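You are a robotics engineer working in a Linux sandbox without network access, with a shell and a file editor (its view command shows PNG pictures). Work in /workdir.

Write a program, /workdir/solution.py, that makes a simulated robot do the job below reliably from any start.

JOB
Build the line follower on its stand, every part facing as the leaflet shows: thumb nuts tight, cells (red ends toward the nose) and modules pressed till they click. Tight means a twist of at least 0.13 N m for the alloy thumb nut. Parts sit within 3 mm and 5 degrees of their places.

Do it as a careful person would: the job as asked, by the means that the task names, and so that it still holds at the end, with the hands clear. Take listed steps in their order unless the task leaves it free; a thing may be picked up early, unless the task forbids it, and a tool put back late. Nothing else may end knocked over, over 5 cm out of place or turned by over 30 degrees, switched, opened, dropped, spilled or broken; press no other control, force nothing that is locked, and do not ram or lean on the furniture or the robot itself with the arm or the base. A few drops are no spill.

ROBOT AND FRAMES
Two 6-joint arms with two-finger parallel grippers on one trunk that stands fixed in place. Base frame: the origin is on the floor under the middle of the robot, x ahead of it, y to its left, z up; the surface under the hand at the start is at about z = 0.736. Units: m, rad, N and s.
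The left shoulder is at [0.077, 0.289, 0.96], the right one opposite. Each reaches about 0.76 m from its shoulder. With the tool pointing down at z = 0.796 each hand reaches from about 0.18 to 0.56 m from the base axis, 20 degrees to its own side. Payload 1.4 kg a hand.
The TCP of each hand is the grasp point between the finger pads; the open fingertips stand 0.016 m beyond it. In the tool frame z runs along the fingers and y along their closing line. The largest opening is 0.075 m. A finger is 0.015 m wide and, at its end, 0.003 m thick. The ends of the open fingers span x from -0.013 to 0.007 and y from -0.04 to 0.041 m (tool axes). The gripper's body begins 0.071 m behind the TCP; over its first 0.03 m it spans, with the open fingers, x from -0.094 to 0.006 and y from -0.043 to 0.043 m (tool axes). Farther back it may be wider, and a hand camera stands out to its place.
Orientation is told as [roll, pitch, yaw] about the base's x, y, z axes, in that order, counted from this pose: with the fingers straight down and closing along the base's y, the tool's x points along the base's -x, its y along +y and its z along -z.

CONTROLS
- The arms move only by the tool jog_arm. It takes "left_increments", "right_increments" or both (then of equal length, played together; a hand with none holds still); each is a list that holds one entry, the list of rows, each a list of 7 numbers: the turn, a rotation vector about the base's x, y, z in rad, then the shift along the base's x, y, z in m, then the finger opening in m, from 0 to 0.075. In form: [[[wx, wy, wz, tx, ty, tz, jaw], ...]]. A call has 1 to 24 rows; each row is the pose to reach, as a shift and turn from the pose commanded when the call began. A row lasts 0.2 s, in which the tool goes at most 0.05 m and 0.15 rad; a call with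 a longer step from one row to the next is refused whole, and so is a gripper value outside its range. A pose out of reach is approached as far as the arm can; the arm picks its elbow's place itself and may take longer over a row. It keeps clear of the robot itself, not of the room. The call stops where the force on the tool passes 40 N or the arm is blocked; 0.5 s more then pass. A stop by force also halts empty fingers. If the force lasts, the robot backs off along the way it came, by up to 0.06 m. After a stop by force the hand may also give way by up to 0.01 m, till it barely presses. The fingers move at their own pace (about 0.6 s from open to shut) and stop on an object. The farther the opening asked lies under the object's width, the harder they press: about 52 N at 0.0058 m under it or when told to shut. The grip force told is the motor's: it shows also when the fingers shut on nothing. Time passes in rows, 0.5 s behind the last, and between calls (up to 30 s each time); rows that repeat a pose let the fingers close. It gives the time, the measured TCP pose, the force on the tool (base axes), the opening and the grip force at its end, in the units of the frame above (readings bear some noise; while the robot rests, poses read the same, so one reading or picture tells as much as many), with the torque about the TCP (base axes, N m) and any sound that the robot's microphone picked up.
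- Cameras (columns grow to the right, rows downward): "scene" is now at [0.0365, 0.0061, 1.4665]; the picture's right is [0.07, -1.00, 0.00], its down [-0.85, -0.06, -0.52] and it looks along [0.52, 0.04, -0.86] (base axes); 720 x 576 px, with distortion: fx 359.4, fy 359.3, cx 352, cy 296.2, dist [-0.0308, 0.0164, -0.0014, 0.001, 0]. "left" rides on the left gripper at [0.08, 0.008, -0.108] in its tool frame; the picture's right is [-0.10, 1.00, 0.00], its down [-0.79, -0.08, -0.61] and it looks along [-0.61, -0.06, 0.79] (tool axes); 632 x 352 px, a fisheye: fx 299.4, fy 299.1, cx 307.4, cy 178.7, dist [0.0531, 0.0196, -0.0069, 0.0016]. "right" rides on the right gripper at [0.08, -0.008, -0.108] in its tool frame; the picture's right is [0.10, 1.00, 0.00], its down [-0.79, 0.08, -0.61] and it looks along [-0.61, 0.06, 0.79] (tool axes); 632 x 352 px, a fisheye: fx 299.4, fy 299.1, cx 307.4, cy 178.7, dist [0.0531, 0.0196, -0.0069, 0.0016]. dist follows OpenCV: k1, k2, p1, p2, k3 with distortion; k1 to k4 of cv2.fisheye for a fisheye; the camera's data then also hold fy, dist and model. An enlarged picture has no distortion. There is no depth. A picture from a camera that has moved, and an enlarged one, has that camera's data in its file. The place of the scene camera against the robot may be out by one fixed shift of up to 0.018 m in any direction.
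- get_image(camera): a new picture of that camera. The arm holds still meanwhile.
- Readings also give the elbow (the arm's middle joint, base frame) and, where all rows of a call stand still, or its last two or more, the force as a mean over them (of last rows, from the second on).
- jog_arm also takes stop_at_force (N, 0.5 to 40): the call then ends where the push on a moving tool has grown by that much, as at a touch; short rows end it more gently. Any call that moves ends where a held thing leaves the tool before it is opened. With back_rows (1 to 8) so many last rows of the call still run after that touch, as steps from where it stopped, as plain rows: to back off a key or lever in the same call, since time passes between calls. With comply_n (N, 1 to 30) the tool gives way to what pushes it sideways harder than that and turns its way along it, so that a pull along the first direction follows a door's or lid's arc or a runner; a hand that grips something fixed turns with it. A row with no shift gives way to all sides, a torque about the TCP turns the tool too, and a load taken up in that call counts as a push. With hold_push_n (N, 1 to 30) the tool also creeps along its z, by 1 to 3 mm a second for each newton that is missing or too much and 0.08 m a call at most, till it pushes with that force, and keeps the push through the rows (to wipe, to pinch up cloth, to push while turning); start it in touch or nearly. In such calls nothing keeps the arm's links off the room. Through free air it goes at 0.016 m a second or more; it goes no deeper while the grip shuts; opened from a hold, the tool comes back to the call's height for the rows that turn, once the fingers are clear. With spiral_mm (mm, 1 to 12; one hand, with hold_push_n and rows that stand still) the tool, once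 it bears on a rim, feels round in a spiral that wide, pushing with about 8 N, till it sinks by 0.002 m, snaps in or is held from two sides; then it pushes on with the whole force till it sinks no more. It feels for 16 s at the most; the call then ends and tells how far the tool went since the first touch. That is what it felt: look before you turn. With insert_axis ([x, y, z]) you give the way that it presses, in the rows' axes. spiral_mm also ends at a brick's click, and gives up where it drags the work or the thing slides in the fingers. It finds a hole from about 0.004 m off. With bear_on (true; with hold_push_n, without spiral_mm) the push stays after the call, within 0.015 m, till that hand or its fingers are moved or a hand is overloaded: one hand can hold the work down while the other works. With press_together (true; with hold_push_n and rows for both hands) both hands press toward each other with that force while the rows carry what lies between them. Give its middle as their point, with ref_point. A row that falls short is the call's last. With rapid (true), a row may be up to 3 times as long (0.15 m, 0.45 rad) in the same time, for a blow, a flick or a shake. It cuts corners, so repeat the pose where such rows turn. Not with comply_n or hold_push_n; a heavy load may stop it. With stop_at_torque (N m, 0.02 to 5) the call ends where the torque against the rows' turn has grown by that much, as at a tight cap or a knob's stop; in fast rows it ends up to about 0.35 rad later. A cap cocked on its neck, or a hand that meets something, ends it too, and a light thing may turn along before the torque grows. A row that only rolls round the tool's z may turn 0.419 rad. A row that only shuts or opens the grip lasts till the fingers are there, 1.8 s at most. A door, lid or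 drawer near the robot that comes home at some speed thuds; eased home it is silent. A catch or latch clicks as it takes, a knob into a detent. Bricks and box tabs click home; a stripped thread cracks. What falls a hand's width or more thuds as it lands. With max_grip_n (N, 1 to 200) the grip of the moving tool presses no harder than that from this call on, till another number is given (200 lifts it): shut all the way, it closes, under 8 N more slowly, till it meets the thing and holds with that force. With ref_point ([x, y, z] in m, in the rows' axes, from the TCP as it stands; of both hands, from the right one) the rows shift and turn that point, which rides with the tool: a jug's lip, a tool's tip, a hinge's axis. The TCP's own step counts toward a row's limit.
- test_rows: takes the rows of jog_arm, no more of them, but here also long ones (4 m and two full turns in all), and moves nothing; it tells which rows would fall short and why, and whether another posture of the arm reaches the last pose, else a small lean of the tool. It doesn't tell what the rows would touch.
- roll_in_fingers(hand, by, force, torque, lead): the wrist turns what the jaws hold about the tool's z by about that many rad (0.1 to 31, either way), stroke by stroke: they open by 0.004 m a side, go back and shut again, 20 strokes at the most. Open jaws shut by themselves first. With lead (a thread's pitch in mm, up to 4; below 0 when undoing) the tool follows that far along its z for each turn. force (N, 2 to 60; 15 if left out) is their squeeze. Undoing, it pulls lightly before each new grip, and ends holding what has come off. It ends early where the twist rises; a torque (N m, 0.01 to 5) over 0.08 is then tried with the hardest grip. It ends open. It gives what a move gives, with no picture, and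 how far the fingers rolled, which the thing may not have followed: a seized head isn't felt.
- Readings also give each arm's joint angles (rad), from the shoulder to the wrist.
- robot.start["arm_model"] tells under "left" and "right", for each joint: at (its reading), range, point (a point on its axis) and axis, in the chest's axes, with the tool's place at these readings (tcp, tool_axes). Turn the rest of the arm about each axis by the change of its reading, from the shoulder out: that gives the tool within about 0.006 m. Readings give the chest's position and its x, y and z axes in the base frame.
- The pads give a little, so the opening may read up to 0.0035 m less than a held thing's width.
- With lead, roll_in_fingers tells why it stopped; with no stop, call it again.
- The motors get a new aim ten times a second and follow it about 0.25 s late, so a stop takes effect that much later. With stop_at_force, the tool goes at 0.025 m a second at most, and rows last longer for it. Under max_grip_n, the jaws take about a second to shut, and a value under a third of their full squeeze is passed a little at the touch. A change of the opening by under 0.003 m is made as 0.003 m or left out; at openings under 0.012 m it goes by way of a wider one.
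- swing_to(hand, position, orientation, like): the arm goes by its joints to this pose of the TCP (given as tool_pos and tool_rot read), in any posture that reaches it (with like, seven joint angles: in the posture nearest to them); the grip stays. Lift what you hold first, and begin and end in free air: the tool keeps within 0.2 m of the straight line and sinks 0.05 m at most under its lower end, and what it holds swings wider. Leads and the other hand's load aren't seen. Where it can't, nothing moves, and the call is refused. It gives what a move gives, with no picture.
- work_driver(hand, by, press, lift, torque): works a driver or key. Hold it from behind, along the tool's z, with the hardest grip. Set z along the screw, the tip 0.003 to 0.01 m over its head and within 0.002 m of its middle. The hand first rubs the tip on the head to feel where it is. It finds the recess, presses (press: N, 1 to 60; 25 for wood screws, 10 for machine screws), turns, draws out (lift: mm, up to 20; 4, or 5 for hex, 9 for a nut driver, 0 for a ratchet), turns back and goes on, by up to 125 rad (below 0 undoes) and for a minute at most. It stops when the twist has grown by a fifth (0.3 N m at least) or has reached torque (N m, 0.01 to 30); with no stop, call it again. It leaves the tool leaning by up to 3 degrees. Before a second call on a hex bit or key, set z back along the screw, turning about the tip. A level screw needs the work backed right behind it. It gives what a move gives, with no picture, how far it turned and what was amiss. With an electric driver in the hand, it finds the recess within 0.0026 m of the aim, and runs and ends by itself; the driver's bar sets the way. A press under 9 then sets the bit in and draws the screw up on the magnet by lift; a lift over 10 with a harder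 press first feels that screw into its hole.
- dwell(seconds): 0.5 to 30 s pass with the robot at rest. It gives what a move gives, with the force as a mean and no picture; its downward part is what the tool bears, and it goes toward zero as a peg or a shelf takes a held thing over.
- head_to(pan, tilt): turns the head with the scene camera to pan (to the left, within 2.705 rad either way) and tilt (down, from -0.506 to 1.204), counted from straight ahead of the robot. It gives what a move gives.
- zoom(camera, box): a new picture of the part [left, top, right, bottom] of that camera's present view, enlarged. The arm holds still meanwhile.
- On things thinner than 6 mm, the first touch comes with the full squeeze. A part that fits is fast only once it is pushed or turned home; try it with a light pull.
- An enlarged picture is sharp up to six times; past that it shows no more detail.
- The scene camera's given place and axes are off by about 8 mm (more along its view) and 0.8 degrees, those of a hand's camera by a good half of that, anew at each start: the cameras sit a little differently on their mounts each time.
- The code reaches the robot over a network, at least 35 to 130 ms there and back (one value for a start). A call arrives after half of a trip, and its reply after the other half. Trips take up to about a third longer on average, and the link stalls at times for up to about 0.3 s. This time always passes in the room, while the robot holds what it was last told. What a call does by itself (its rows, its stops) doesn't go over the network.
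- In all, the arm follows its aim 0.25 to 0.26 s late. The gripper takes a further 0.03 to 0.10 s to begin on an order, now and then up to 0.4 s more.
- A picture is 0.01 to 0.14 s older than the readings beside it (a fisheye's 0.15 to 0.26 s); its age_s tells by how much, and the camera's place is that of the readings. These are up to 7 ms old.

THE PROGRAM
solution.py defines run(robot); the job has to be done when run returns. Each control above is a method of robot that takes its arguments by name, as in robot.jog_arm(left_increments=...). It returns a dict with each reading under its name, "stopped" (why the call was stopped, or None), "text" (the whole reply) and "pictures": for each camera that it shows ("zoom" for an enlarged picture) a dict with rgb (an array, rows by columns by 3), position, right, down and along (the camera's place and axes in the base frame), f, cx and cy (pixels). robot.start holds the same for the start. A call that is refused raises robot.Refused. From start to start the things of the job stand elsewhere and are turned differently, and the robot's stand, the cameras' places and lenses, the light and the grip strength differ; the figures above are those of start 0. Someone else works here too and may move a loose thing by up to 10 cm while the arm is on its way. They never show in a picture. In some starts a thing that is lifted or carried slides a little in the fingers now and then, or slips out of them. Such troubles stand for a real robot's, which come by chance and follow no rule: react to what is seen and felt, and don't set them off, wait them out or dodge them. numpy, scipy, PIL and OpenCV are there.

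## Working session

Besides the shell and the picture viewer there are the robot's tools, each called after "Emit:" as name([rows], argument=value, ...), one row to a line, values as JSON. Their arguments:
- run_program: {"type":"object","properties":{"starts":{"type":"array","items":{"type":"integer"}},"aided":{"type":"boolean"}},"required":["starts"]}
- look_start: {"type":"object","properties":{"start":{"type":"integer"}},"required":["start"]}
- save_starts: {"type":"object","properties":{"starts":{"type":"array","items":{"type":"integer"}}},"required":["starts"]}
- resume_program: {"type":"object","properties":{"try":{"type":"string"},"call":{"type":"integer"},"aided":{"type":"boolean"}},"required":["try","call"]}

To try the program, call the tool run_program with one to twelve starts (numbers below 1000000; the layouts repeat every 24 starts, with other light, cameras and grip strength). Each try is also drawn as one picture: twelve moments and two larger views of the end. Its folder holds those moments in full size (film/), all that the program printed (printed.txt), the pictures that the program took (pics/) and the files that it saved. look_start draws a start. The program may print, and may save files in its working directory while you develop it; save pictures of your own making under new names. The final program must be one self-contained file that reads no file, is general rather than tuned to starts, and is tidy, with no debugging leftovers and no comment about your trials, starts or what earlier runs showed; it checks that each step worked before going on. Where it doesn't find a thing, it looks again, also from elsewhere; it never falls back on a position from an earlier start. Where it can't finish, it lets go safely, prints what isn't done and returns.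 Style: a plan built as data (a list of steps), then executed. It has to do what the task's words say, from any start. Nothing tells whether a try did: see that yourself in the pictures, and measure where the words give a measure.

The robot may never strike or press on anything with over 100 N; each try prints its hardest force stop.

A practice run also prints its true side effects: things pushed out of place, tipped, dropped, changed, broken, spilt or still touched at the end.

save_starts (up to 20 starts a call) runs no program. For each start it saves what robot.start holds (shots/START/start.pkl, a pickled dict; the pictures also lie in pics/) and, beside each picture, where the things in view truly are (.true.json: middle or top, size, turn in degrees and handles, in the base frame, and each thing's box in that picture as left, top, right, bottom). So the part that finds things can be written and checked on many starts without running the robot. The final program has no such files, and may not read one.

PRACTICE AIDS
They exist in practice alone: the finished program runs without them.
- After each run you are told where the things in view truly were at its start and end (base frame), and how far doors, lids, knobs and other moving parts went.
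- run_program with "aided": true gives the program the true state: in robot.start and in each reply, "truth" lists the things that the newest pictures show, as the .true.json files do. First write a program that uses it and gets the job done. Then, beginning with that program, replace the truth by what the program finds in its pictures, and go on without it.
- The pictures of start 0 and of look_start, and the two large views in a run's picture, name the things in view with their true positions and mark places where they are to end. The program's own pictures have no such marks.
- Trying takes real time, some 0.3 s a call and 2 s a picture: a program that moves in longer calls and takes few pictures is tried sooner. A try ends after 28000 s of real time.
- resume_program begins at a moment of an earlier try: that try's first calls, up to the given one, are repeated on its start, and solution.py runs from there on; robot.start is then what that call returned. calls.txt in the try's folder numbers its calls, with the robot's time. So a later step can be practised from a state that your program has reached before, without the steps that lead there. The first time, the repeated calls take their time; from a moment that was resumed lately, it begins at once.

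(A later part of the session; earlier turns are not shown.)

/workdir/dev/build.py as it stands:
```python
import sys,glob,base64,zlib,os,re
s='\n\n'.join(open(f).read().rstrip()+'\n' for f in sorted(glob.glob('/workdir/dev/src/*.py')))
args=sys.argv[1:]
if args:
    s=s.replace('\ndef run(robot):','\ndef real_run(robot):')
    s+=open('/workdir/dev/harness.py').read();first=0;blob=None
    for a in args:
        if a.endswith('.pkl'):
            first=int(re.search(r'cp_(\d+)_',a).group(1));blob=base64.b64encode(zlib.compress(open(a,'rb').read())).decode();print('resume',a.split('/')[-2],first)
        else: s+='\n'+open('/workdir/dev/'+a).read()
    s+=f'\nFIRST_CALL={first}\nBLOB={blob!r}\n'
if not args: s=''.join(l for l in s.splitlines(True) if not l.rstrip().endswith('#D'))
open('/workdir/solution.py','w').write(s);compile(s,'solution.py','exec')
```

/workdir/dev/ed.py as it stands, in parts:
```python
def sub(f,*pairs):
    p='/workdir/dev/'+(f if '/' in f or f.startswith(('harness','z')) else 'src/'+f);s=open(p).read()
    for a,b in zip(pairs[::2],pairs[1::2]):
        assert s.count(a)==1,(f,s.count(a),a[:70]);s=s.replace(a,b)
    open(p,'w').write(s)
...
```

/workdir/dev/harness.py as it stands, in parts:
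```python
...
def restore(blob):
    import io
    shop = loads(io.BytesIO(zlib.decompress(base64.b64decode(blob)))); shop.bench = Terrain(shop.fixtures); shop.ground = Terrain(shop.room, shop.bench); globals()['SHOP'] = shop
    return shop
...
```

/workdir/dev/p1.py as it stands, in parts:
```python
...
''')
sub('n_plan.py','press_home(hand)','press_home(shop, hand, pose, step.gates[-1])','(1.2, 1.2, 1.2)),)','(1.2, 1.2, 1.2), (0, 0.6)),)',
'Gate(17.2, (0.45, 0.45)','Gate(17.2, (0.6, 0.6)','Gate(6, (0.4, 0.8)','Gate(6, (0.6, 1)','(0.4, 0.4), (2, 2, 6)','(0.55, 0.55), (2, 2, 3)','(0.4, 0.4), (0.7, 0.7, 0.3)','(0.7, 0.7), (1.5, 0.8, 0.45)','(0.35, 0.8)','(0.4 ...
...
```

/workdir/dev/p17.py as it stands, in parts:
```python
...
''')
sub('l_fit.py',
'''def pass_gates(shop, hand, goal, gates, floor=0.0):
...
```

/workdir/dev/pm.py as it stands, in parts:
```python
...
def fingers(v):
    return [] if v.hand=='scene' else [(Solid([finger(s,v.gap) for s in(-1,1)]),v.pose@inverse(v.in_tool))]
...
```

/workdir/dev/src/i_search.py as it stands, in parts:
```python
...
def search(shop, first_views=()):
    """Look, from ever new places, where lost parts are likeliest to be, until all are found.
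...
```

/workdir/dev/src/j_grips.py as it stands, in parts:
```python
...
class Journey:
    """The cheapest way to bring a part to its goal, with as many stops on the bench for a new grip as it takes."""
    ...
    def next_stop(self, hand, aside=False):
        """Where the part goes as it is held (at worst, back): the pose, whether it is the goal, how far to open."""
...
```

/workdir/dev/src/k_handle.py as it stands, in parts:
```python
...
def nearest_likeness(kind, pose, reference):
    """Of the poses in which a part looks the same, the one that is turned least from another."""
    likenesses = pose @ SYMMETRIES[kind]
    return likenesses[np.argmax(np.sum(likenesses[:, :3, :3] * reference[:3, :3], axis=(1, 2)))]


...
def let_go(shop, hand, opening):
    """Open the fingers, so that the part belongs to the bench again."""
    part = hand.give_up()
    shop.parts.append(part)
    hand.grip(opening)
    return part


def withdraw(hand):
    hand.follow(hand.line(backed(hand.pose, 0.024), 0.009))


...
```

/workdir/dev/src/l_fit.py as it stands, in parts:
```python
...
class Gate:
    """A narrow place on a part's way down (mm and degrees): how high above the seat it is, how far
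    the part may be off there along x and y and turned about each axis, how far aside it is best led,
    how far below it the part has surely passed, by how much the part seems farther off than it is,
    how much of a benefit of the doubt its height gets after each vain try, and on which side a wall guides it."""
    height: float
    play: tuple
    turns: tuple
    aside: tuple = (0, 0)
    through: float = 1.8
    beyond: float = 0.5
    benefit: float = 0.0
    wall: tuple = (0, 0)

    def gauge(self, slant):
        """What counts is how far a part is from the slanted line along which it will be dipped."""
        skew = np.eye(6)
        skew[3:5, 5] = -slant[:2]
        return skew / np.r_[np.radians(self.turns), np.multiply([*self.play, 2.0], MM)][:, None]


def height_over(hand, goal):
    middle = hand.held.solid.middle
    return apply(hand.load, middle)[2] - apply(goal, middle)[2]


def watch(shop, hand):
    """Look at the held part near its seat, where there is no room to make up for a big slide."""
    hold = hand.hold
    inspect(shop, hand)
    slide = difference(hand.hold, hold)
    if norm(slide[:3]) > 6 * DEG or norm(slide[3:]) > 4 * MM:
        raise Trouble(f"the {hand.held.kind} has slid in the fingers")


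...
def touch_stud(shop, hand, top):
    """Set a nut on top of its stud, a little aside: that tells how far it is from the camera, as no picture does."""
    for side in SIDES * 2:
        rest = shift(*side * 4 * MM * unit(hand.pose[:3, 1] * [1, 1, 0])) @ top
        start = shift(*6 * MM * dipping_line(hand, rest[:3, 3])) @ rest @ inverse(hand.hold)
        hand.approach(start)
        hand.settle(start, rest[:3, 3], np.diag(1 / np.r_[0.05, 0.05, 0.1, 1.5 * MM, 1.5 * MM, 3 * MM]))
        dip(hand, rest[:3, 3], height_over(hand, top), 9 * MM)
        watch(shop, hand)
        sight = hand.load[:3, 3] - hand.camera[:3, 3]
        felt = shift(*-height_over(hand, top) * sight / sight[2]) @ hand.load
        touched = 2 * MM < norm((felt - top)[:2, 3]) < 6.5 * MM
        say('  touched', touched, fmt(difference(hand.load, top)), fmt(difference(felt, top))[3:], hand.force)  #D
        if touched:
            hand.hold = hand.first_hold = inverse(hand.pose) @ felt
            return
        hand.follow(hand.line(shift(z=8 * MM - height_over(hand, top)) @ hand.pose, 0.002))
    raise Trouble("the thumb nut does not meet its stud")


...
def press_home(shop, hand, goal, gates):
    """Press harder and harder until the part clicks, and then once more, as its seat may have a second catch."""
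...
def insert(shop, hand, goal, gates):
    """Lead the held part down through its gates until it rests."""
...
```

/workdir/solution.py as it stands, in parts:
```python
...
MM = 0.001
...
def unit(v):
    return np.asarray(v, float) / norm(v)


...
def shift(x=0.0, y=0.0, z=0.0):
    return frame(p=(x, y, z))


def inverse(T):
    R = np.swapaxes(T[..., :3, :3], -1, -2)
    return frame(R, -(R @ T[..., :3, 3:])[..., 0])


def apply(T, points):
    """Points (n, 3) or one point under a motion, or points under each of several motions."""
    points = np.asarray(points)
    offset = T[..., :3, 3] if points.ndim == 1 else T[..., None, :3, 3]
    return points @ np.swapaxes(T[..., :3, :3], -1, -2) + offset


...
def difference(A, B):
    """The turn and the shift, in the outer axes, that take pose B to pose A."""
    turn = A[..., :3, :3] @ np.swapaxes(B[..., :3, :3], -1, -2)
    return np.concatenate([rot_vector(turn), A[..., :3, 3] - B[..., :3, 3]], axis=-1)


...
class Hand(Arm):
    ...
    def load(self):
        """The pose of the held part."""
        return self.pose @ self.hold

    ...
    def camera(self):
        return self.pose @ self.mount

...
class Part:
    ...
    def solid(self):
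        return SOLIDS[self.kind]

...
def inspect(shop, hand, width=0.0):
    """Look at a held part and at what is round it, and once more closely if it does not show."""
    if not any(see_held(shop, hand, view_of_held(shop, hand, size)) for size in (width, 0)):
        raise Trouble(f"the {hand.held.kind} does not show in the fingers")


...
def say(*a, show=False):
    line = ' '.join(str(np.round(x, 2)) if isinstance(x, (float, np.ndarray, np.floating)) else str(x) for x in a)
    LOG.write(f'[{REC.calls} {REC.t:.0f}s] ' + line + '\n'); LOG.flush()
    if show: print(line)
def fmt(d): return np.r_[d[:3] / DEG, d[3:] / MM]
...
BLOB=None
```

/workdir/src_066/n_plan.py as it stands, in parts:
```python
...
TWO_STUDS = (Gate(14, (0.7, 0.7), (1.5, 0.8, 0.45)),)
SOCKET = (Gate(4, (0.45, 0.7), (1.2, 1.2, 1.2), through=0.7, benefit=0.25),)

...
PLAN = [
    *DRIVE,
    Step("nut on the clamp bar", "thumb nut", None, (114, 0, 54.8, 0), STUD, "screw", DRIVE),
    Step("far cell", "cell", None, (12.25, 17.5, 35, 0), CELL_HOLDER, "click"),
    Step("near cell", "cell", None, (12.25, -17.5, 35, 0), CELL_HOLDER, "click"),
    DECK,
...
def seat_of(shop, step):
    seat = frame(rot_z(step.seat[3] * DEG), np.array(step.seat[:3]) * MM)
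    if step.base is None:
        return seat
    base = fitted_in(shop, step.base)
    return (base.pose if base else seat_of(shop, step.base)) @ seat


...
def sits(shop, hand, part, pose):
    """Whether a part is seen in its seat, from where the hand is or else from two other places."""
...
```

```bash
cd /workdir; cat > dev/h6.py <<'E'
import glob,re,collections
H=collections.defaultdict(list)
for f in sorted(glob.glob('/workdir/runs/0[5-9]*/log.txt')):
    step=None;hand=None;n=0;got=False
    for l in open(f):
        m=re.search(r'=== STEP (\d+)',l)
        if m: step=int(m.group(1));n=0;got=False
        m=re.search(r'travel (\w+)',l)
        if m: hand=m.group(1)
        m=re.search(r'(pressed|prodded) (\d+) (\d+)',l)
        if m:
            n+=1
            if int(m.group(3)) and not got:
                got=True;H[step].append((hand[0],m.group(1)[2],int(m.group(2)),n,f.split('/')[-2]))
for s in sorted(H):
    print(s,sorted(collections.Counter((h,k,F) for h,k,F,n,r in H[s]).items()))
    print('   ',[(r,h,k,F,n) for h,k,F,n,r in H[s] if n>=4])
E
python dev/h6.py
```

```text
4 [(('l', 'e', 19), 22), (('l', 'e', 26), 6), (('l', 'e', 35), 1), (('r', 'e', 19), 7), (('r', 'e', 26), 2)]
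    [('060_start39', 'l', 'e', 35, 4)]
5 [(('l', 'e', 19), 28), (('l', 'e', 26), 1), (('l', 'e', 31), 1), (('r', 'e', 19), 6), (('r', 'o', 20), 1)]
    [('050_start88', 'r', 'o', 20, 5)]
9 [(('l', 'e', 19), 15), (('l', 'e', 26), 4), (('r', 'e', 19), 14), (('r', 'e', 26), 3)]
    []
10 [(('l', 'e', 19), 11), (('l', 'e', 26), 6), (('l', 'o', 20), 1), (('l', 'o', 27), 1), (('r', 'e', 19), 11), (('r', 'e', 26), 4), (('r', 'o', 20), 1), (('r', 'o', 27), 1)]
    [('050_start88', 'r', 'e', 26, 6), ('050_start89', 'r', 'e', 19, 5)]
11 [(('l', 'e', 19), 8), (('l', 'e', 26), 8), (('r', 'e', 19), 11), (('r', 'e', 26), 4), (('r', 'e', 31), 2), (('r', 'e', 35), 1)]
    [('050_start82', 'r', 'e', 31, 4), ('066_start10', 'r', 'e', 35, 4)]
12 [(('l', 'e', 19), 15), (('l', 'e', 26), 15), (('r', 'e', 19), 4), (('r', 'e', 26), 1)]
    []
13 [(('l', 'e', 19), 27), (('l', 'e', 26), 3), (('l', 'e', 31), 1), (('r', 'e', 19), 4), (('r', 'e', 26), 1)]
    []
14 [(('l', 'e', 19), 18), (('l', 'e', 26), 12), (('l', 'e', 31), 1), (('l', 'o', 37), 1), (('r', 'e', 19), 4)]
    [('068_start13', 'l', 'o', 37, 20)]
```

```bash
cd /workdir/dev; ls ../runs/068_start13 | grep -E "^s0(79|80|81|85|86|89|90|91)" | tr '\n' ' '; cat M; cat C
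```

```text
#!/usr/bin/env python
# M run cols size call[_tag]...   (run/call selects another run)
import os,sys;os.chdir('/workdir/dev');sys.path.insert(0,'.')
from lib import *
run,cols,size=sys.argv[1],int(sys.argv[2]),int(sys.argv[3]);ims=[]
for a in sys.argv[4:]:
    r,_,a=a.rpartition('/');r=r or run;n,_,t=a.partition('_');n=int(n);f=open(folder(r)+'/snaps.pkl','rb');S=[]
    try:
        while True:
            x=loads(f)
            if x[0]==n and x[1].startswith(t): S.append(x)
            if x[0]>n: break
    except EOFError: pass
    shop,hand,p=stored(r,n)
    for _,tag,pose,bodies,others in S[-1:] or [(n,'raw',hand.camera,shop.landmarks(),hand.bodies())]:
        im=cv2.resize(overlay(View(p,pose),bodies,others,1,gain=120/(p['rgb'].mean()+5),spacing=4),(size,size),interpolation=cv2.INTER_AREA);cv2.putText(im,f'{n} {tag}',(3,14),0,.5,(0,255,255),1);ims.append(im)
while len(ims)%cols: ims.append(ims[0]*0)
cv2.imwrite('/workdir/pics/m1.png',np.vstack([np.hstack(ims[i:i+cols]) for i in range(0,len(ims),cols)]))
#!/usr/bin/env python
# C run half call[_tag]...  cropped round the held/first body, raw beside overlay
import os,sys;os.chdir('/workdir/dev');sys.path.insert(0,'.')
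from lib import *
run,half=sys.argv[1],int(sys.argv[2]);ims=[]
for a in sys.argv[3:]:
    r,_,a=a.rpartition('/');r=r or run;n,_,t=a.partition('_');n=int(n);f=open(folder(r)+'/snaps.pkl','rb');S=[]
    try:
        while True:
            x=loads(f)
            if x[0]==n and x[1].startswith(t): S.append(x)
            if x[0]>n: break
    except EOFError: pass
    shop,hand,p=stored(r,n)
    _,tag,pose,bodies,others=S[-1];v=View(p,pose);g=120/(p['rgb'].mean()+5)
    c=v.project(apply(bodies[0][1],bodies[0][0].middle)[None]);c=np.clip(np.ravel(c[0])[:2],half,632-half).astype(int)
    k=3;o=overlay(v,bodies,others,k,gain=g,spacing=4);raw=cv2.resize(np.clip(p['rgb'][...,::-1]*g,0,255).astype(np.uint8),None,fx=k,fy=k,interpolation=cv2.INTER_CUBIC)
    cr=[cv2.resize(i[k*(c[1]-half):k*(c[1]+half),k*(c[0]-half):k*(c[0]+half)],(480,480),interpolation=cv2.INTER_AREA) for i in (raw,o)]
    cv2.putText(cr[0],f'{n} {tag}',(3,14),0,.5,(0,255,255),1);ims.append(np.vstack(cr))
cv2.imwrite('/workdir/pics/m1.png',np.hstack(ims))
```

```bash
cd /workdir/dev; ./C 068_start13 90 794_held 804_held 811 912; cp ../pics/m1.png ../pics/m2.png; ./C 068_start13 110 808 858 901 861
```

```text
(no output)
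```

View /workdir/pics/m2.png

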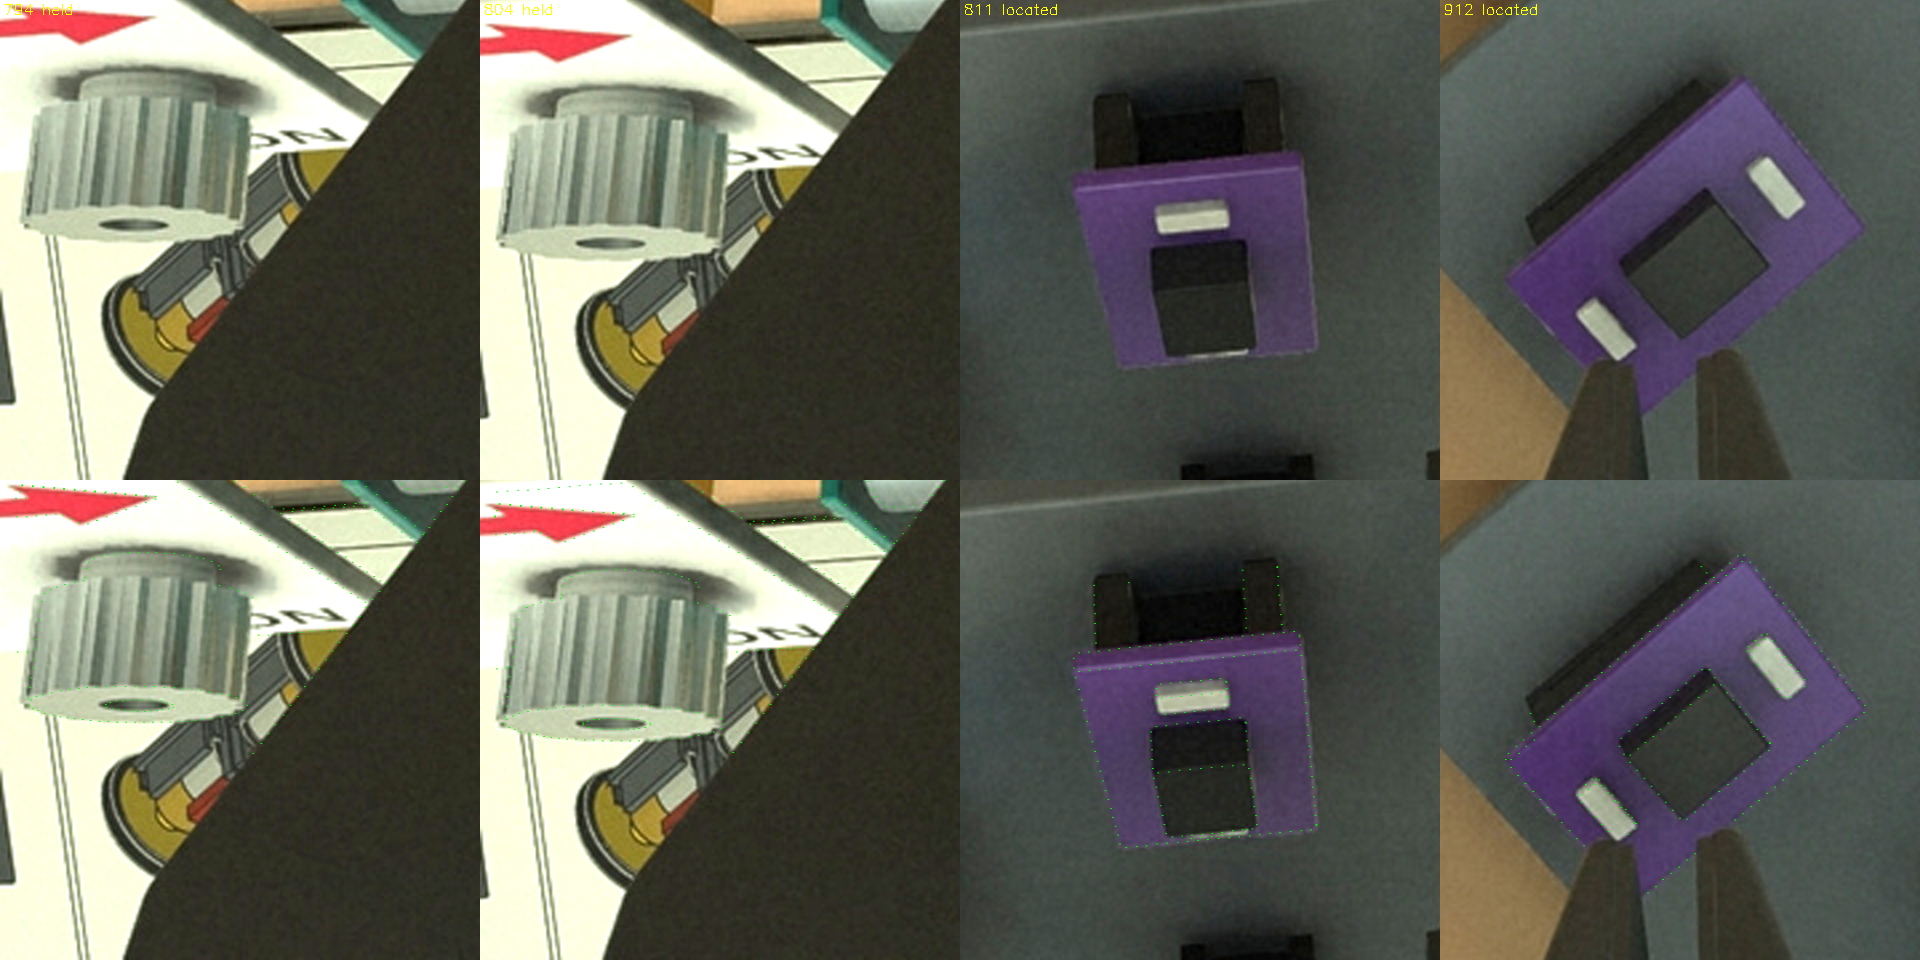

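View /workdir/pics/m1.png

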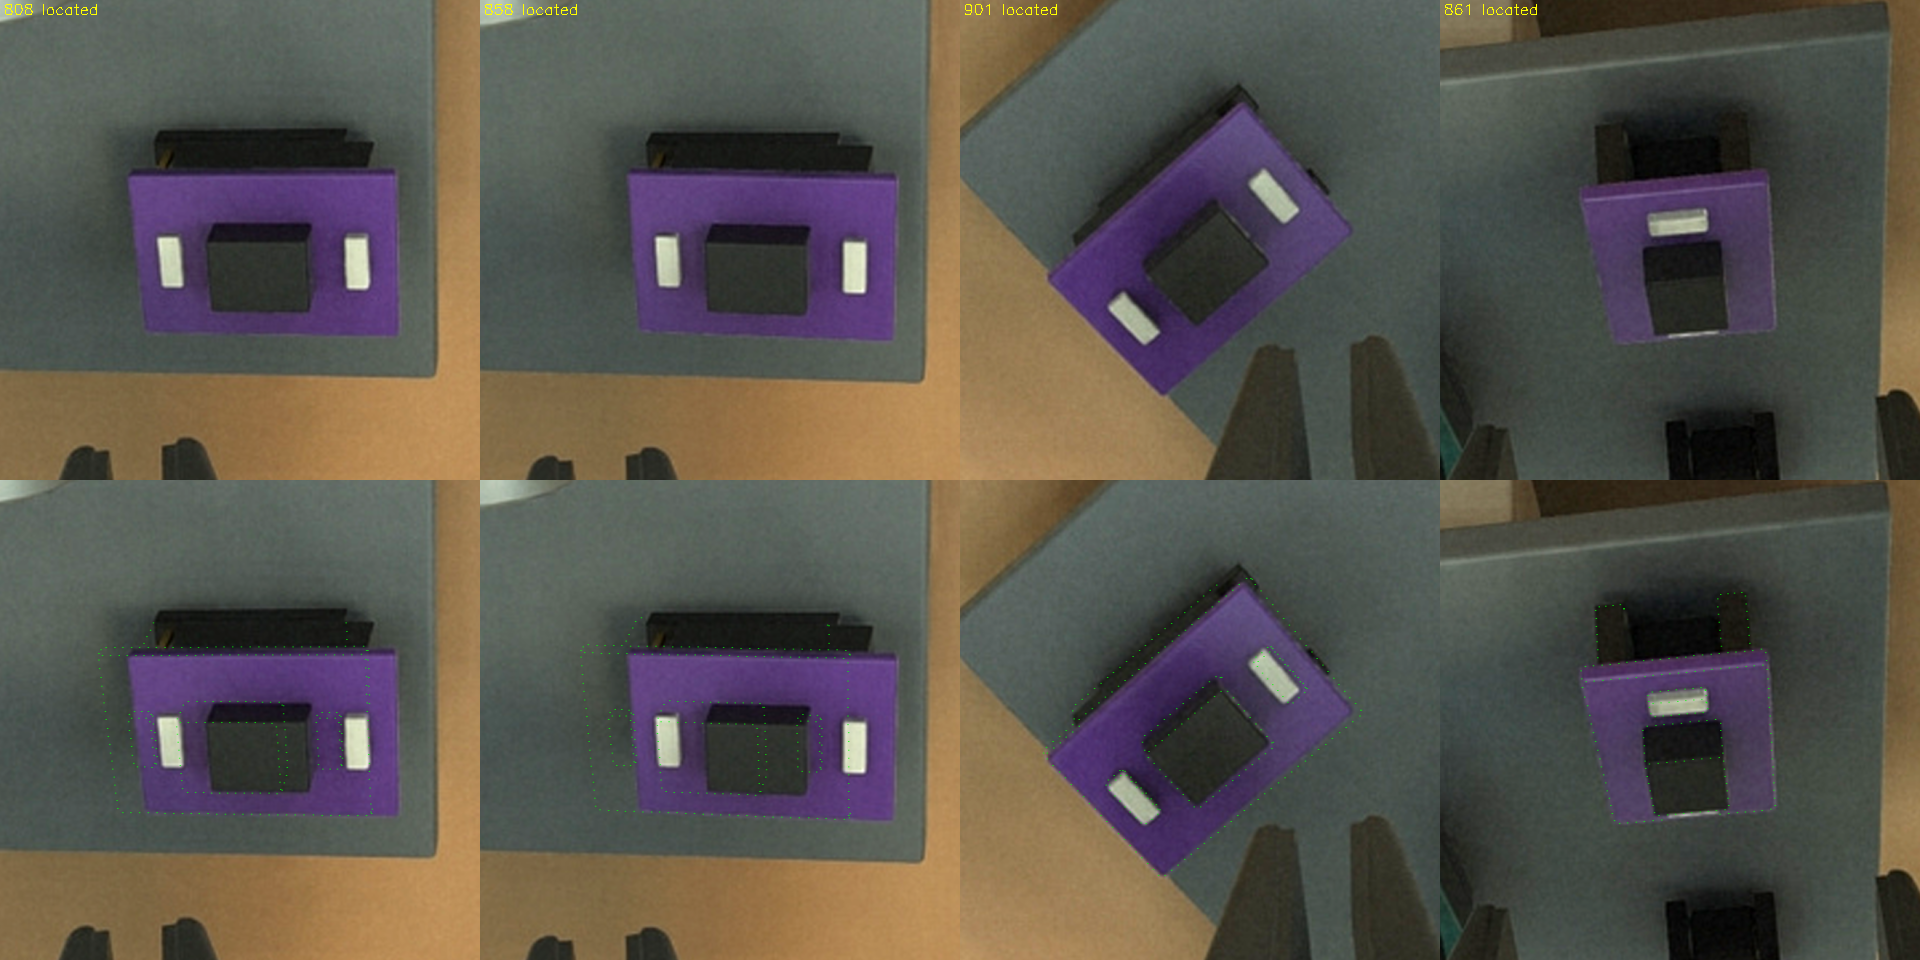

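```bash
cd /workdir; cat > dev/h7.py <<'E'
import glob,re,collections,numpy as np
H=collections.defaultdict(list);N=collections.defaultdict(list)
for f in sorted(glob.glob('/workdir/runs/0[5-9]*/log.txt')):
    step=None;prev=''
    for l in open(f):
        m=re.search(r'=== STEP (\d+)',l)
        if m: step=int(m.group(1));got=False
        m=re.search(r'pressed (\d+) (\d+) \[([^\]]*)\]',l)
        if m:
            v=np.array(m.group(3).split(),float)
            if int(m.group(2)) and not got: H[step].append(v[3:]);got=True
            prev='p' if not int(m.group(2)) else ''
        m=re.search(r'seen +\[([^\]]*)\]',l)
        if m and prev=='p':
            N[step].append((np.array(m.group(1).split(),float)[5],f.split('/')[-2][:3]+f.split('start')[1].split('/')[0]));prev=''
np.set_printoptions(precision=2,suppress=True,linewidth=200)
for s in sorted(H):
    a=np.array(H[s]);print(s,len(a),'mean',a.mean(0),'sd',a.std(0),'z pct',np.percentile(a[:,2],[0,10,50,90,100]))
    print('    unclicked z',np.sort([z for z,_ in N[s]]))
E
python dev/h7.py; sed -n 1,200p dev/src/k_handle.py
```

```text
4 38 mean [ 0.77 -0.14 -0.88] sd [1.05 0.45 1.32] z pct [-3.26 -2.15 -1.17  0.9   2.61]
    unclicked z [-0.69 -0.61 -0.17  0.07  0.09  0.3   0.35  1.91  3.28  4.77  7.02]
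5 36 mean [ 0.19  0.01 -0.93] sd [0.98 0.53 0.95] z pct [-3.06 -1.83 -1.    0.26  1.56]
    unclicked z [-1.27 -1.13  3.27  6.5   6.84  8.02  8.51]
9 36 mean [-0.08 -0.16 -0.04] sd [0.42 0.55 0.51] z pct [-1.01 -0.7  -0.06  0.59  1.18]
    unclicked z [1.04 1.15 1.32 1.45 1.57 1.87 2.97]
10 32 mean [ 0.11 -0.24 -0.07] sd [0.41 0.5  0.39] z pct [-0.94 -0.55 -0.14  0.49  0.63]
    unclicked z [0.59 0.68 1.01 1.12 1.34 1.41 1.42 1.45 1.57 1.72]
11 34 mean [ 0.04  0.07 -0.33] sd [0.4  0.37 0.7 ] z pct [-2.46 -0.95 -0.29  0.38  1.18]
    unclicked z [-0.82 -0.72 -0.33  0.68  0.7   0.93  0.97  1.14  1.15  1.15  1.16  1.16  1.51  1.6   1.64  1.64  1.76  2.68  2.75  2.8 ]
12 35 mean [ 0.02 -0.02  0.26] sd [0.75 0.55 0.81] z pct [-1.07 -0.48  0.15  0.85  3.89]
    unclicked z [-0.1  -0.09 -0.03 -0.01  0.65  0.66  0.66  0.81  1.09  1.2   1.22  1.23  1.32  1.32  1.34  1.35  1.44  1.45  1.49  1.61  1.85  1.95  1.97  1.97]
13 36 mean [ 0.06  0.11 -0.23] sd [0.35 0.66 0.48] z pct [-1.2  -0.66 -0.29  0.26  1.38]
    unclicked z [-0.85  0.6   0.97  0.97  0.97  1.29]
14 35 mean [-0.01 -0.09 -0.23] sd [0.32 0.55 0.46] z pct [-1.29 -0.87 -0.11  0.16  1.07]
    unclicked z [-1.83 -1.7  -1.67 -1.67 -1.52 -1.52 -1.51 -1.49 -1.45 -1.43 -1.39 -1.39 -1.37 -1.35 -1.25 -0.01  0.21  0.42  0.65  0.69  1.08  1.18  1.29  1.31  1.33  1.34  1.41  1.52  1.63]
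# ----------------------------------------------------------------------------
# Picking up and putting down
# ----------------------------------------------------------------------------

HOVER = 0.03
PROD = 0.004
RAKING = 0.04
TIP = np.array([0, 0, 0.014])


def backed(tool, distance):
    """A pose of the tool, drawn back in the plane of its fingers and as steeply as may be."""
    closing = tool[:3, 1]
    return shift(*(distance * unit(UP - closing * closing[2]))) @ tool


def nearest_likeness(kind, pose, reference):
    """Of the poses in which a part looks the same, the one that is turned least from another."""
    likenesses = pose @ SYMMETRIES[kind]
    return likenesses[np.argmax(np.sum(likenesses[:, :3, :3] * reference[:3, :3], axis=(1, 2)))]


def see_held(shop, hand, view):
    """Find how a part sits in the fingers, where it may have slid or turned; false if it ought to show and does not."""
    tool, solid = view.pose @ inverse(hand.mount), hand.held.solid
    others = shop.landmarks() + shop.clutter() + [(gripper(hand.gap), tool)]
    axes, pivot = np.kron(np.eye(2), tool[:3, :3]), apply(tool, np.array([0, 0, 0.012]))

    def fitted(expected, start, spread, reaches):
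        prior = axes @ stiffness(np.array([1, 3 * spread, 1]) * DEG,
                                 np.array([1.5 * spread, 0.5, 0.4 * spread]) * MM) @ axes.T
        fit = fit_edges([view], [(solid, expected)], others, pivot, 4 * prior, reaches, start @ inverse(expected), 4)
        return fit, fit.motion @ expected

    fit, pose = fitted(tool @ hand.first_hold, tool @ hand.hold, 1, (16, 8, 4, 3))
    if fit.match < min(0.6, hand.match - 0.1):
        guesses = []
        for angle in np.array([0, -10, 10, -22, 22, -36, 36]) * DEG:
            turned = turn_about(rot(tool[:3, 1] * angle), pivot) @ tool @ hand.hold
            for score, turn in search_shift(view, [(solid, turned)], others, 0.1 * view.f):
                guesses.append((score * (1 - 0.4 * abs(angle)), shift(*(apply(turn, pivot) - pivot)) @ turned))
        starts = [guess for _, guess in sorted(guesses, key=lambda guess: -guess[0])[:3]]
        ray = unit(pivot - view.pose[:3, 3])
        starts = [shift(*(depth * MM * ray)) @ start for start in starts for depth in (0, 7, -7)]
        slid = max([(fit, pose)] + [fitted(start, start, 5, (14, 7, 4, 3)) for start in starts],
                   key=lambda item: item[0].worth)
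        say('  slide search', fit.match, fit.worth, slid[0].match, slid[0].worth, fmt(axes.T @ twist_of(slid[1] @ inverse(pose), pivot)))  #D
        if slid[0].match > max(0.3, fit.match + 0.1):
            fit, pose = slid
            hand.first_hold = inverse(tool) @ pose
    say('  held', fit.match, fmt(axes.T @ twist_of(pose @ inverse(tool @ hand.hold), pivot)))  #D
    if fit.match > 0.3:
        hand.hold, hand.match = inverse(tool) @ pose, fit.match
    snap('held', view, shop.landmarks() + hand.bodies(tool), shop.clutter())  #D
    return not 0 < fit.match <= 0.3


def view_of_held(shop, hand, width=0.0):
    return shop.look(hand, apply(hand.load, hand.held.solid.middle), max(width, 0.13, hand.held.solid.span + 0.03))


def inspect(shop, hand, width=0.0):
    """Look at a held part and at what is round it, and once more closely if it does not show."""
    if not any(see_held(shop, hand, view_of_held(shop, hand, size)) for size in (width, 0)):
        raise Trouble(f"the {hand.held.kind} does not show in the fingers")


def close_on(shop, part, start):
    """From above a part, bring the fingers round it and shut them.

    Fingers that will not go quite low enough have met the bench, and are in truth no higher than they should be.
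    """
    hand, grip, width = start.hand, start.grip, start.width
    tool, friction = part.pose @ grip, hand.friction.values
    hand.approach(tool)
    say('  at grip', fmt(difference(hand.pose, tool)))  #D
    hand.settle(tool, apply(tool, TIP), np.diag(1 / np.r_[[min(0.03, 0.5 * MM / width)] * 3, MM, MM, 0.8 * MM]), 6)
    miss = difference(hand.pose, tool)[3:]
    say('  settled', fmt(difference(hand.pose, tool)), hand.force)  #D
    if norm(miss) > 0.004:
        raise Trouble(f"the fingers do not get round the {part.kind}")
    if miss[2] > 1.5 * MM:
        tool, hand.friction.values = shift(z=miss[2] - 0.5 * MM) @ tool, friction
    hand.grip(width - 0.005 if width > 0.012 else 0, 0)
    say('  gripped', hand.gap / MM, 'of', width / MM, hand.reply[hand.hand + '_grasp_force'])  #D
    if not width - 0.0042 < hand.gap < width + 0.001 + 0.02 * abs(start.skew):
        raise Trouble(f"the fingers have missed the {part.kind}")
    in_plane = difference(inverse(hand.pose) @ tool, np.eye(4)) * [0, 1, 0, 1, 0, 1]
    hand.hold = hand.first_hold = moved(np.eye(4), in_plane) @ inverse(grip)
    hand.held, hand.width, hand.weight, hand.match = part, width, WEIGHTS.get(part.kind, 0.0), 1.0
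    part.on_rest = part.on_chassis = False
    shop.parts.remove(part)


def rake_strokes(shop, journey):
    """The ways to set the fingertips behind a part and draw it along: each one's cost, hand, first pose and way."""
    part, terrain, support = journey.part, shop.terrain(), shop.support(journey.part)
    homeward = unit(np.array([np.clip(part.middle[0], -0.3, 0.3), -0.15, 0.01]) - part.middle)
    outline, fingers = apply(part.pose, outer_points(part.kind)), opened(np.vstack([FINGERTIPS, FINGER_ROOTS]), PROD)
    turns = np.array([rot_z(azimuth) @ rot_y(lean * DEG) @ rot_z(roll) @ TOOL_DOWN
                      for azimuth in np.arange(24) * np.pi / 12
                      for lean in (8, 25, 40, 50, 57) for roll in np.arange(12) * np.pi / 6])
    soles = np.c_[turns[:, :2, 2] * 0.015, apply(frame(turns), opened(FINGERTIPS, PROD))[..., 2].min(1)]
    for way, share in itertools.product(COMPASS, (0.35, 0.65)):
        drops = support.clearance(outline + np.outer(np.linspace(0.2, 1, 9) * RAKING, way)[:, None], 2)
        if drops.min() < -2 * MM or not (within_reach(part.middle + RAKING * way) or way @ homeward > 0):
            continue
        later = copy.copy(journey)
        later.part = Part(part.kind, shift(*RAKING * way) @ part.pose)
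        worth = min(later.any_start().cost, 30 - 10 * way @ homeward) + drops.max() / MM + 8 * share
        tools = frame(turns, np.r_[part.middle[:2],
                                   np.interp(share, (0, 1), (outline[:, 2].min(), outline[:, 2].max()))] - soles)
        for _ in range(int(part.solid.span / 0.004) + 12):
            tools[terrain.clearance(apply(tools, fingers), 3) < 0, :3, 3] -= 2 * MM * way
        stroke = np.array([shift(*step) @ tools for step in (HOVER * UP, 0 * way, RAKING / 2 * way, RAKING * way)])
        clear = ((terrain.clearance(apply(tools, fingers), 3) >= 0)
                 & (journey.terrain.clearance(apply(stroke, fingers), 3).min(0) >= 0)
                 & (terrain.clearance(apply(stroke, HAND_BODY), 7).min(0) > 0.004))
        for hand in shop.hands:
            q = hand.calibration.rough_joints(stroke)
            effort = strain(q).max(0)
            possible = clear & (effort < 1) & (plinth_clearance(hand, q).min(0) > 0)
            costs = worth + 3 * effort + 3 * turns[:, 2, 2] - 2 * np.abs(turns[:, :, 1] @ way)
            costs = np.where(possible, costs, np.inf)
            if possible.any():
                yield costs.min(), hand, tools[costs.argmin()], way


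def rake(shop, journey):
    """Draw a part that cannot be gripped to where it can."""
    part, expected = journey.part, journey.part.middle
    stroke = None if part.on_rest else min(rake_strokes(shop, journey), key=lambda stroke: stroke[0], default=None)
    if stroke is None:
        check_on(shop, shop.go_and_see(part.middle, 0.4, [hand.camera[:3, 3] for hand in shop.hands]), part)
        raise Trouble(f"there is no way to grip the {part.kind}")
    _, hand, tool, way = stroke
    say('rake', part.kind, stroke[0], hand.hand, way, 'along', tool[:3, 2], 'closing', tool[:3, 1], (apply(tool, np.array([0, 0, .015])) - part.middle) / MM)  #D
    hand.jaw = PROD
    shop.travel(hand, hand.joints(shift(z=HOVER) @ tool))
    check_on(shop, hand, part)
    if norm(part.middle - expected) < 0.005:
        tool = shift(*(part.middle - expected)) @ tool
        hand.approach(tool)
        hand.settle(tool, apply(tool, TIP), np.diag(1 / np.repeat([0.05, 1.5 * MM], 3)))
        say('  behind', fmt(difference(hand.pose, tool)), hand.force)  #D
        hand.follow(hand.line(shift(*(RAKING + 0.004) * way) @ tool, 0.004))
        say('  raked', fmt(difference(hand.pose, tool)), hand.force)  #D
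        part.pose = lying(part.kind, part.pose[:3, :3], part.middle + RAKING * way, shop.support(part))
        hand.follow(hand.line(shift(*(HOVER * UP - 0.008 * way)) @ hand.pose, 0.008))


def pick_up(shop, journey):
    """Take the part of a journey from where it lies; gives the hand that holds it."""
    part = journey.part
    for _ in range(4):
        start, expected = journey.start(), part.pose
        if not np.isfinite(start.cost):
            rake(shop, journey)
            continue
        hand, skew = start.hand, inverse(expected) @ turn_about(rot_z(start.skew), part.middle) @ expected
        grip, hand.jaw = skew @ start.grip, start.opening
        shop.travel(hand, hand.joints(backed(expected @ grip, HOVER)))
        check_on(shop, hand, part)
        part.pose = nearest_likeness(part.kind, part.pose, expected)
        change = difference(part.pose @ grip, expected @ grip)
        say('  found off by', fmt(change))  #D
        if norm(change[3:]) < 0.005 and norm(change[:3]) < 9 * DEG:
            part.pose = part.pose @ skew
            close_on(shop, part, start)
            hand.follow(hand.line(backed(hand.pose, HOVER), 0.011))
            inspect(shop, hand)
            return hand
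    raise Trouble(f"the {part.kind} is never where it was seen")


def let_go(shop, hand, opening):
    """Open the fingers, so that the part belongs to the bench again."""
    part = hand.give_up()
    shop.parts.append(part)
    hand.grip(opening)
    return part


def withdraw(hand):
    hand.follow(hand.line(backed(hand.pose, 0.024), 0.009))


def put_down(shop, hand, pose, opening):
    kind, terrain = hand.held.kind, shop.support()
    shop.travel(hand, hand.joints(shift(z=0.02) @ pose @ inverse(hand.hold)))
    if not see_held(shop, hand, view_of_held(shop, hand, 0.3)):
        see_held(shop, hand, view_of_held(shop, hand))
    tool = pose @ inverse(hand.hold)
    fingers = apply(tool, opened(FINGERTIPS, [hand.width, opening]).reshape(-1, 3))
    tool = shift(z=max(0.0, -terrain.clearance(fingers))) @ tool
    hand.approach(tool)
    say('  put down', fmt(difference(hand.load, pose)), hand.force)  #D
    part = let_go(shop, hand, opening)
    part.pose = lying(kind, settled(kind, pose[:3, :3]), part.middle, terrain)
    withdraw(hand)
```

```bash
cd /workdir/dev; cat ed.py; cat > p18.py <<'E'
from ed import sub
sub('l_fit.py','''    how much of a benefit of the doubt its height gets after each vain try, and on which side a wall guides it."""''',
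'''    how much of a benefit of the doubt its height gets after each vain try, on which side a wall guides it,
    and how high above the seat a catch keeps it until it clicks."""''',
'''    wall: tuple = (0, 0)
''','''    wall: tuple = (0, 0)
    catch: float = -np.inf
''',
'''def watch(shop, hand):''','''def felt_at(hand, pose):
    """Where the held part is if it rests as high as a pose: pictures show its direction well, but not its distance."""
    sight = unit(apply(hand.load, hand.held.solid.middle) - hand.camera[:3, 3])
    return shift(*height_over(hand, pose) * sight / max(-sight[2], 0.45)) @ hand.load


def watch(shop, hand):''',
'''    """Set a nut on top of its stud, a little aside: that tells how far it is from the camera, as no picture does."""''',
'''    """Set a nut on top of its stud, a little aside, to feel how it sits in the fingers."""''',
'''        sight = hand.load[:3, 3] - hand.camera[:3, 3]
        felt = shift(*-height_over(hand, top) * sight / sight[2]) @ hand.load
''','''        felt = felt_at(hand, top)
''',
'''            inspect(shop, hand)
            miss = difference(hand.load, goal)
''','''            inspect(shop, hand)
            if height_over(hand, goal) < gates[-1].catch * MM:
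                say('  too low', fmt(difference(hand.load, goal)))  #D
                hand.hold = hand.first_hold = inverse(hand.pose) @ felt_at(hand, shift(z=gates[-1].catch * MM) @ goal)
            miss = difference(hand.load, goal)
''')
sub('n_plan.py','through=0.7, benefit=0.25),)','through=0.7, benefit=0.25, catch=0.9),)')
E
python p18.py; python build.py; python tidy.py; awk 'length>120' ../solution.py | head; ls ../runs/068_start13/cp_*
```

```text
def sub(f,*pairs):
    p='/workdir/dev/'+(f if '/' in f or f.startswith(('harness','z')) else 'src/'+f);s=open(p).read()
    for a,b in zip(pairs[::2],pairs[1::2]):
        assert s.count(a)==1,(f,s.count(a),a[:70]);s=s.replace(a,b)
    open(p,'w').write(s)
def block(f,a,b,new):
    p='/workdir/dev/src/'+f;s=open(p).read();i=s.index(a);k=s.index(b,i) if b else len(s)
    open(p,'w').write(s[:i]+new+s[k:])
unused []
../runs/068_start13/cp_0036_cleared.pkl
../runs/068_start13/cp_0036_ready.pkl
../runs/068_start13/cp_0050_held.pkl
../runs/068_start13/cp_0065_after0.pkl
../runs/068_start13/cp_0101_held.pkl
../runs/068_start13/cp_0116_after1.pkl
../runs/068_start13/cp_0146_held.pkl
../runs/068_start13/cp_0170_after2.pkl
../runs/068_start13/cp_0181_held.pkl
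../runs/068_start13/cp_0250_after3.pkl
../runs/068_start13/cp_0261_held.pkl
../runs/068_start13/cp_0292_after4.pkl
../runs/068_start13/cp_0315_held.pkl
../runs/068_start13/cp_0337_after5.pkl
../runs/068_start13/cp_0346_held.pkl
../runs/068_start13/cp_0363_after6.pkl
../runs/068_start13/cp_0372_held.pkl
../runs/068_start13/cp_0472_after7.pkl
../runs/068_start13/cp_0495_held.pkl
../runs/068_start13/cp_0562_after8.pkl
../runs/068_start13/cp_0573_held.pkl
../runs/068_start13/cp_0592_after9.pkl
../runs/068_start13/cp_0600_held.pkl
../runs/068_start13/cp_0622_after10.pkl
../runs/068_start13/cp_0655_held.pkl
../runs/068_start13/cp_0670_after11.pkl
../runs/068_start13/cp_0714_held.pkl
../runs/068_start13/cp_0726_after12.pkl
../runs/068_start13/cp_0736_held.pkl
../runs/068_start13/cp_0750_after13.pkl
../runs/068_start13/cp_0786_held.pkl
../runs/068_start13/cp_0815_held.pkl
../runs/068_start13/cp_0868_held.pkl
../runs/068_start13/cp_0912_after14.pkl
```

```bash
cd /workdir/dev; cat z7.py; cat > z10.py <<'E'
def experiment(robot):
    shop = restore(BLOB); step = PLAN[14]
    hand = next(h for h in shop.hands if h.held)
    pose = nearest_likeness(step.kind, seat_of(shop, step), hand.load)
    pose, arrived, opening = Journey(shop, hand.held, seat_of(shop, step)).next_stop(hand)
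    insert(shop, hand, pose, step.gates)
    press_home(shop, hand, pose, step.gates)
    print('clicks', hand.clicks)
    part = let_go(shop, hand, opening); part.on_chassis = True
    withdraw(hand)
    print(sits(shop, hand, part, pose))
E
python build.py z2.py z10.py ../runs/068_start13/cp_0786_held.pkl
```

```text
def experiment(robot):
    shop = restore(BLOB)
    for h in shop.hands:
        h.q = h.aim = h.motors = backward(inverse(h.stand) @ read_pose(robot.start, h.hand)); h.take(robot.start); h.jaw = h.gap
    shop.working = None
    for p in list(shop.parts):
        if p.kind == 'thumb nut' and not p.fitted: p.pose, p.on_chassis = shift(.072, 0, .068), True
    do_steps(shop, [8], 12)
resume 068_start13 786
```

Emit:
resume_program(try="068_start13", call=786, aided=true)

```text
start 13: the program ran to its end; ended at 1516 s after 20 calls; force stops 0; side effects: none; picture: runs/069_start13/film.png
truly, at the start (base frame, m): drive unit middle [0.625, 0.2, 0.79], turned -101.0 degrees; drive unit middle [0.605, 0.102, 0.79], turned -101.0 degrees; clamp bar middle [0.603, 0.283, 0.773], turned -101.0 degrees; upper deck middle [0.555, -0.385, 0.774], turned -101.0 degrees; lithium cell middle [0.437, -0.033, 0.767], turned -89.0 degrees; line sensor middle [0.434, -0.283, 0.765], turned 94.0 degrees; lithium cell middle [0.512, 0.088, 0.767], turned 65.0 degrees; line sensor middle [0.359, -0.152, 0.753], turned 131.0 degrees; alloy thumb nut middle [0.566, -0.287, 0.764], turned 103.0 degrees; alloy thumb nut middle [0.475, -0.408, 0.764], turned 96.0 degrees; alloy thumb nut middle [0.387, -0.556, 0.752], turned -94.0 degrees; controller board middle [0.507, -0.573, 0.752], turned -89.0 degrees; driver module middle [0.317, -0.515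, 0.755], turned -116.0 degrees; buzzer module middle [0.368, -0.363, 0.767], turned 140.0 degrees; range sensor middle [0.337, -0.266, 0.754], turned 88.0 degrees; robot chassis middle [0.545, -0.107, 0.795], turned -101.0 degrees
truly, at the end (base frame, m): drive unit middle [0.562, -0.227, 0.794], turned 79.0 degrees; drive unit middle [0.483, -0.21, 0.794], turned -102.0 degrees; clamp bar middle [0.522, -0.218, 0.809], turned -102.0 degrees; upper deck middle [0.543, -0.119, 0.816], turned -101.0 degrees; lithium cell middle [0.56, -0.122, 0.793], turned -101.0 degrees; line sensor middle [0.597, -0.001, 0.791], turned 78.0 degrees; lithium cell middle [0.526, -0.115, 0.793], turned -102.0 degrees; line sensor middle [0.54, 0.011, 0.791], turned -101.0 degrees; alloy thumb nut middle [0.531, -0.177, 0.821], turned 52.0 degrees; alloy thumb nut middle [0.523, -0.218, 0.818], turned -24.0 degrees; alloy thumb nut middle [0.555, -0.06, 0.821], turned -74.0 degrees; controller board middle [0.537, -0.147, 0.824], turned -101.0 degrees; driver module middle [0.543, -0.117, 0.826], turned -101.0 degrees; buzzer module middle [0.549, -0.089, 0.827], turned 79.0 degrees; range sensor middle [0.561, -0.03, 0.8], turned -101.0 degrees; robot chassis middle [0.546, -0.107, 0.795], turned -102.0 degrees
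clicks 1
True
calls 806 sim 1516 real 58
```

```bash
cd /workdir/dev; ./L 069 170 | grep -v nudge | cut -c1-150
```

```text
[786 1485s] stop 6.94 True [-114.1 -29. 33.55] tilt 0.0 along [0. 0.48 -0.87] 32.0
[787 1489s] travel left 14 to [-114.08 -32.23 63.54] miss [0.22 0.07 0.12 0.11 1.48 -1.54] None
[788 1489s] look 0.71 456 [0.13 0.02 -0.15 0.25 1.4 -0.17]
[788 1489s] held 0.57 [0.02 -0.06 -0.15 -0.16 0.01 0.09]
[790 1491s] look 0.68 372 [0.1 0.03 -0.14 -0.27 0. -0.42]
[790 1491s] held 0.58 [-0.07 0.05 0.08 0.01 -0.01 -0.03]
[790 1491s] line up [0.04 -0.33 0.05 1.65 0.86 2.67] [0.04 -0.27 0.04 2.89 0.12 1.34]
[792 1494s] lined [-0.15 0.22 -0.56 0.86 0.63 -0.18]
[793 1496s] dipped [-0.51 -0.03 0.66 -0.66 -0.93 0.42] gate 4 [-1.65 -3.83 1.17]
[793 1496s] down [-0.51 -0.03 0.66 -0.66 -0.93 0.42] [-1.65 -3.83 1.17]
[794 1499s] pressed 19 0 [-0.84 0. 0.62 -0.7 -1.88 -1.44] [-1.32 -3.53 -0.53]
[795 1499s] look 0.67 334 [0.05 -0.1 -0.1 0.48 -0.09 0.21]
[795 1499s] held 0.54 [0.08 0.05 -0.08 -0.07 -0.05 0.03]
[795 1499s] too low [-0.78 -0.19 0.57 -0.09 -1.57 -1.21]
[795 1499s] seen [-0.78 -0.19 0.57 -0.31 -5.52 0.9]
[798 1502s] look 0.68 371 [0.01 -0. -0.09 -0.03 0.02 -0.1]
[798 1502s] held 0.57 [-0.11 1.03 0.14 0.12 0.1 0.09]
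[798 1502s] line up [0.33 -0.01 -0.38 0.43 0.85 2.46] [0.28 -0.01 -0.32 0.22 0.2 1.23]
[799 1504s] lined [0.19 -0. -0.26 0.19 -0.12 0.89]
[800 1505s] dipped [-0.69 0.16 0.3 -0.45 -0.66 1.89] gate 4 [-1.19 -2.02 2.69]
[801 1505s] look 0.67 360 [0.01 -0.06 0.24 0.21 -0.74 0.07]
[801 1505s] slide search 0.43 29.13 0.49 39.62 [-0.2 0.5 -0.04 -0.73 -0.07 1.39]
[801 1505s] held 0.43 [0.03 -0.62 -0.11 -0.2 -0.05 -0.02]
[801 1505s] seen [-0.03 -0. 0.62 -0.13 -1.1 1.97]
[802 1510s] SOUND heard: snap None
[802 1510s] pressed 26 1 [-0.23 0.01 0.59 -0.1 -1.57 0.74] [-0.86 -3.24 0.17]
[803 1514s] pressed 31 1 [-0.3 0.02 0.58 -0.03 -1.62 0.76] [-0.96 -2.25 0.58]
[806 1516s] look 0.67 390 [0.1 -0.02 0.09 -0.57 0.14 0.17]
[806 1516s] located line sensor 0.68 [-0.26 -0.2 0.6 0. 0.77 -0.73]
```

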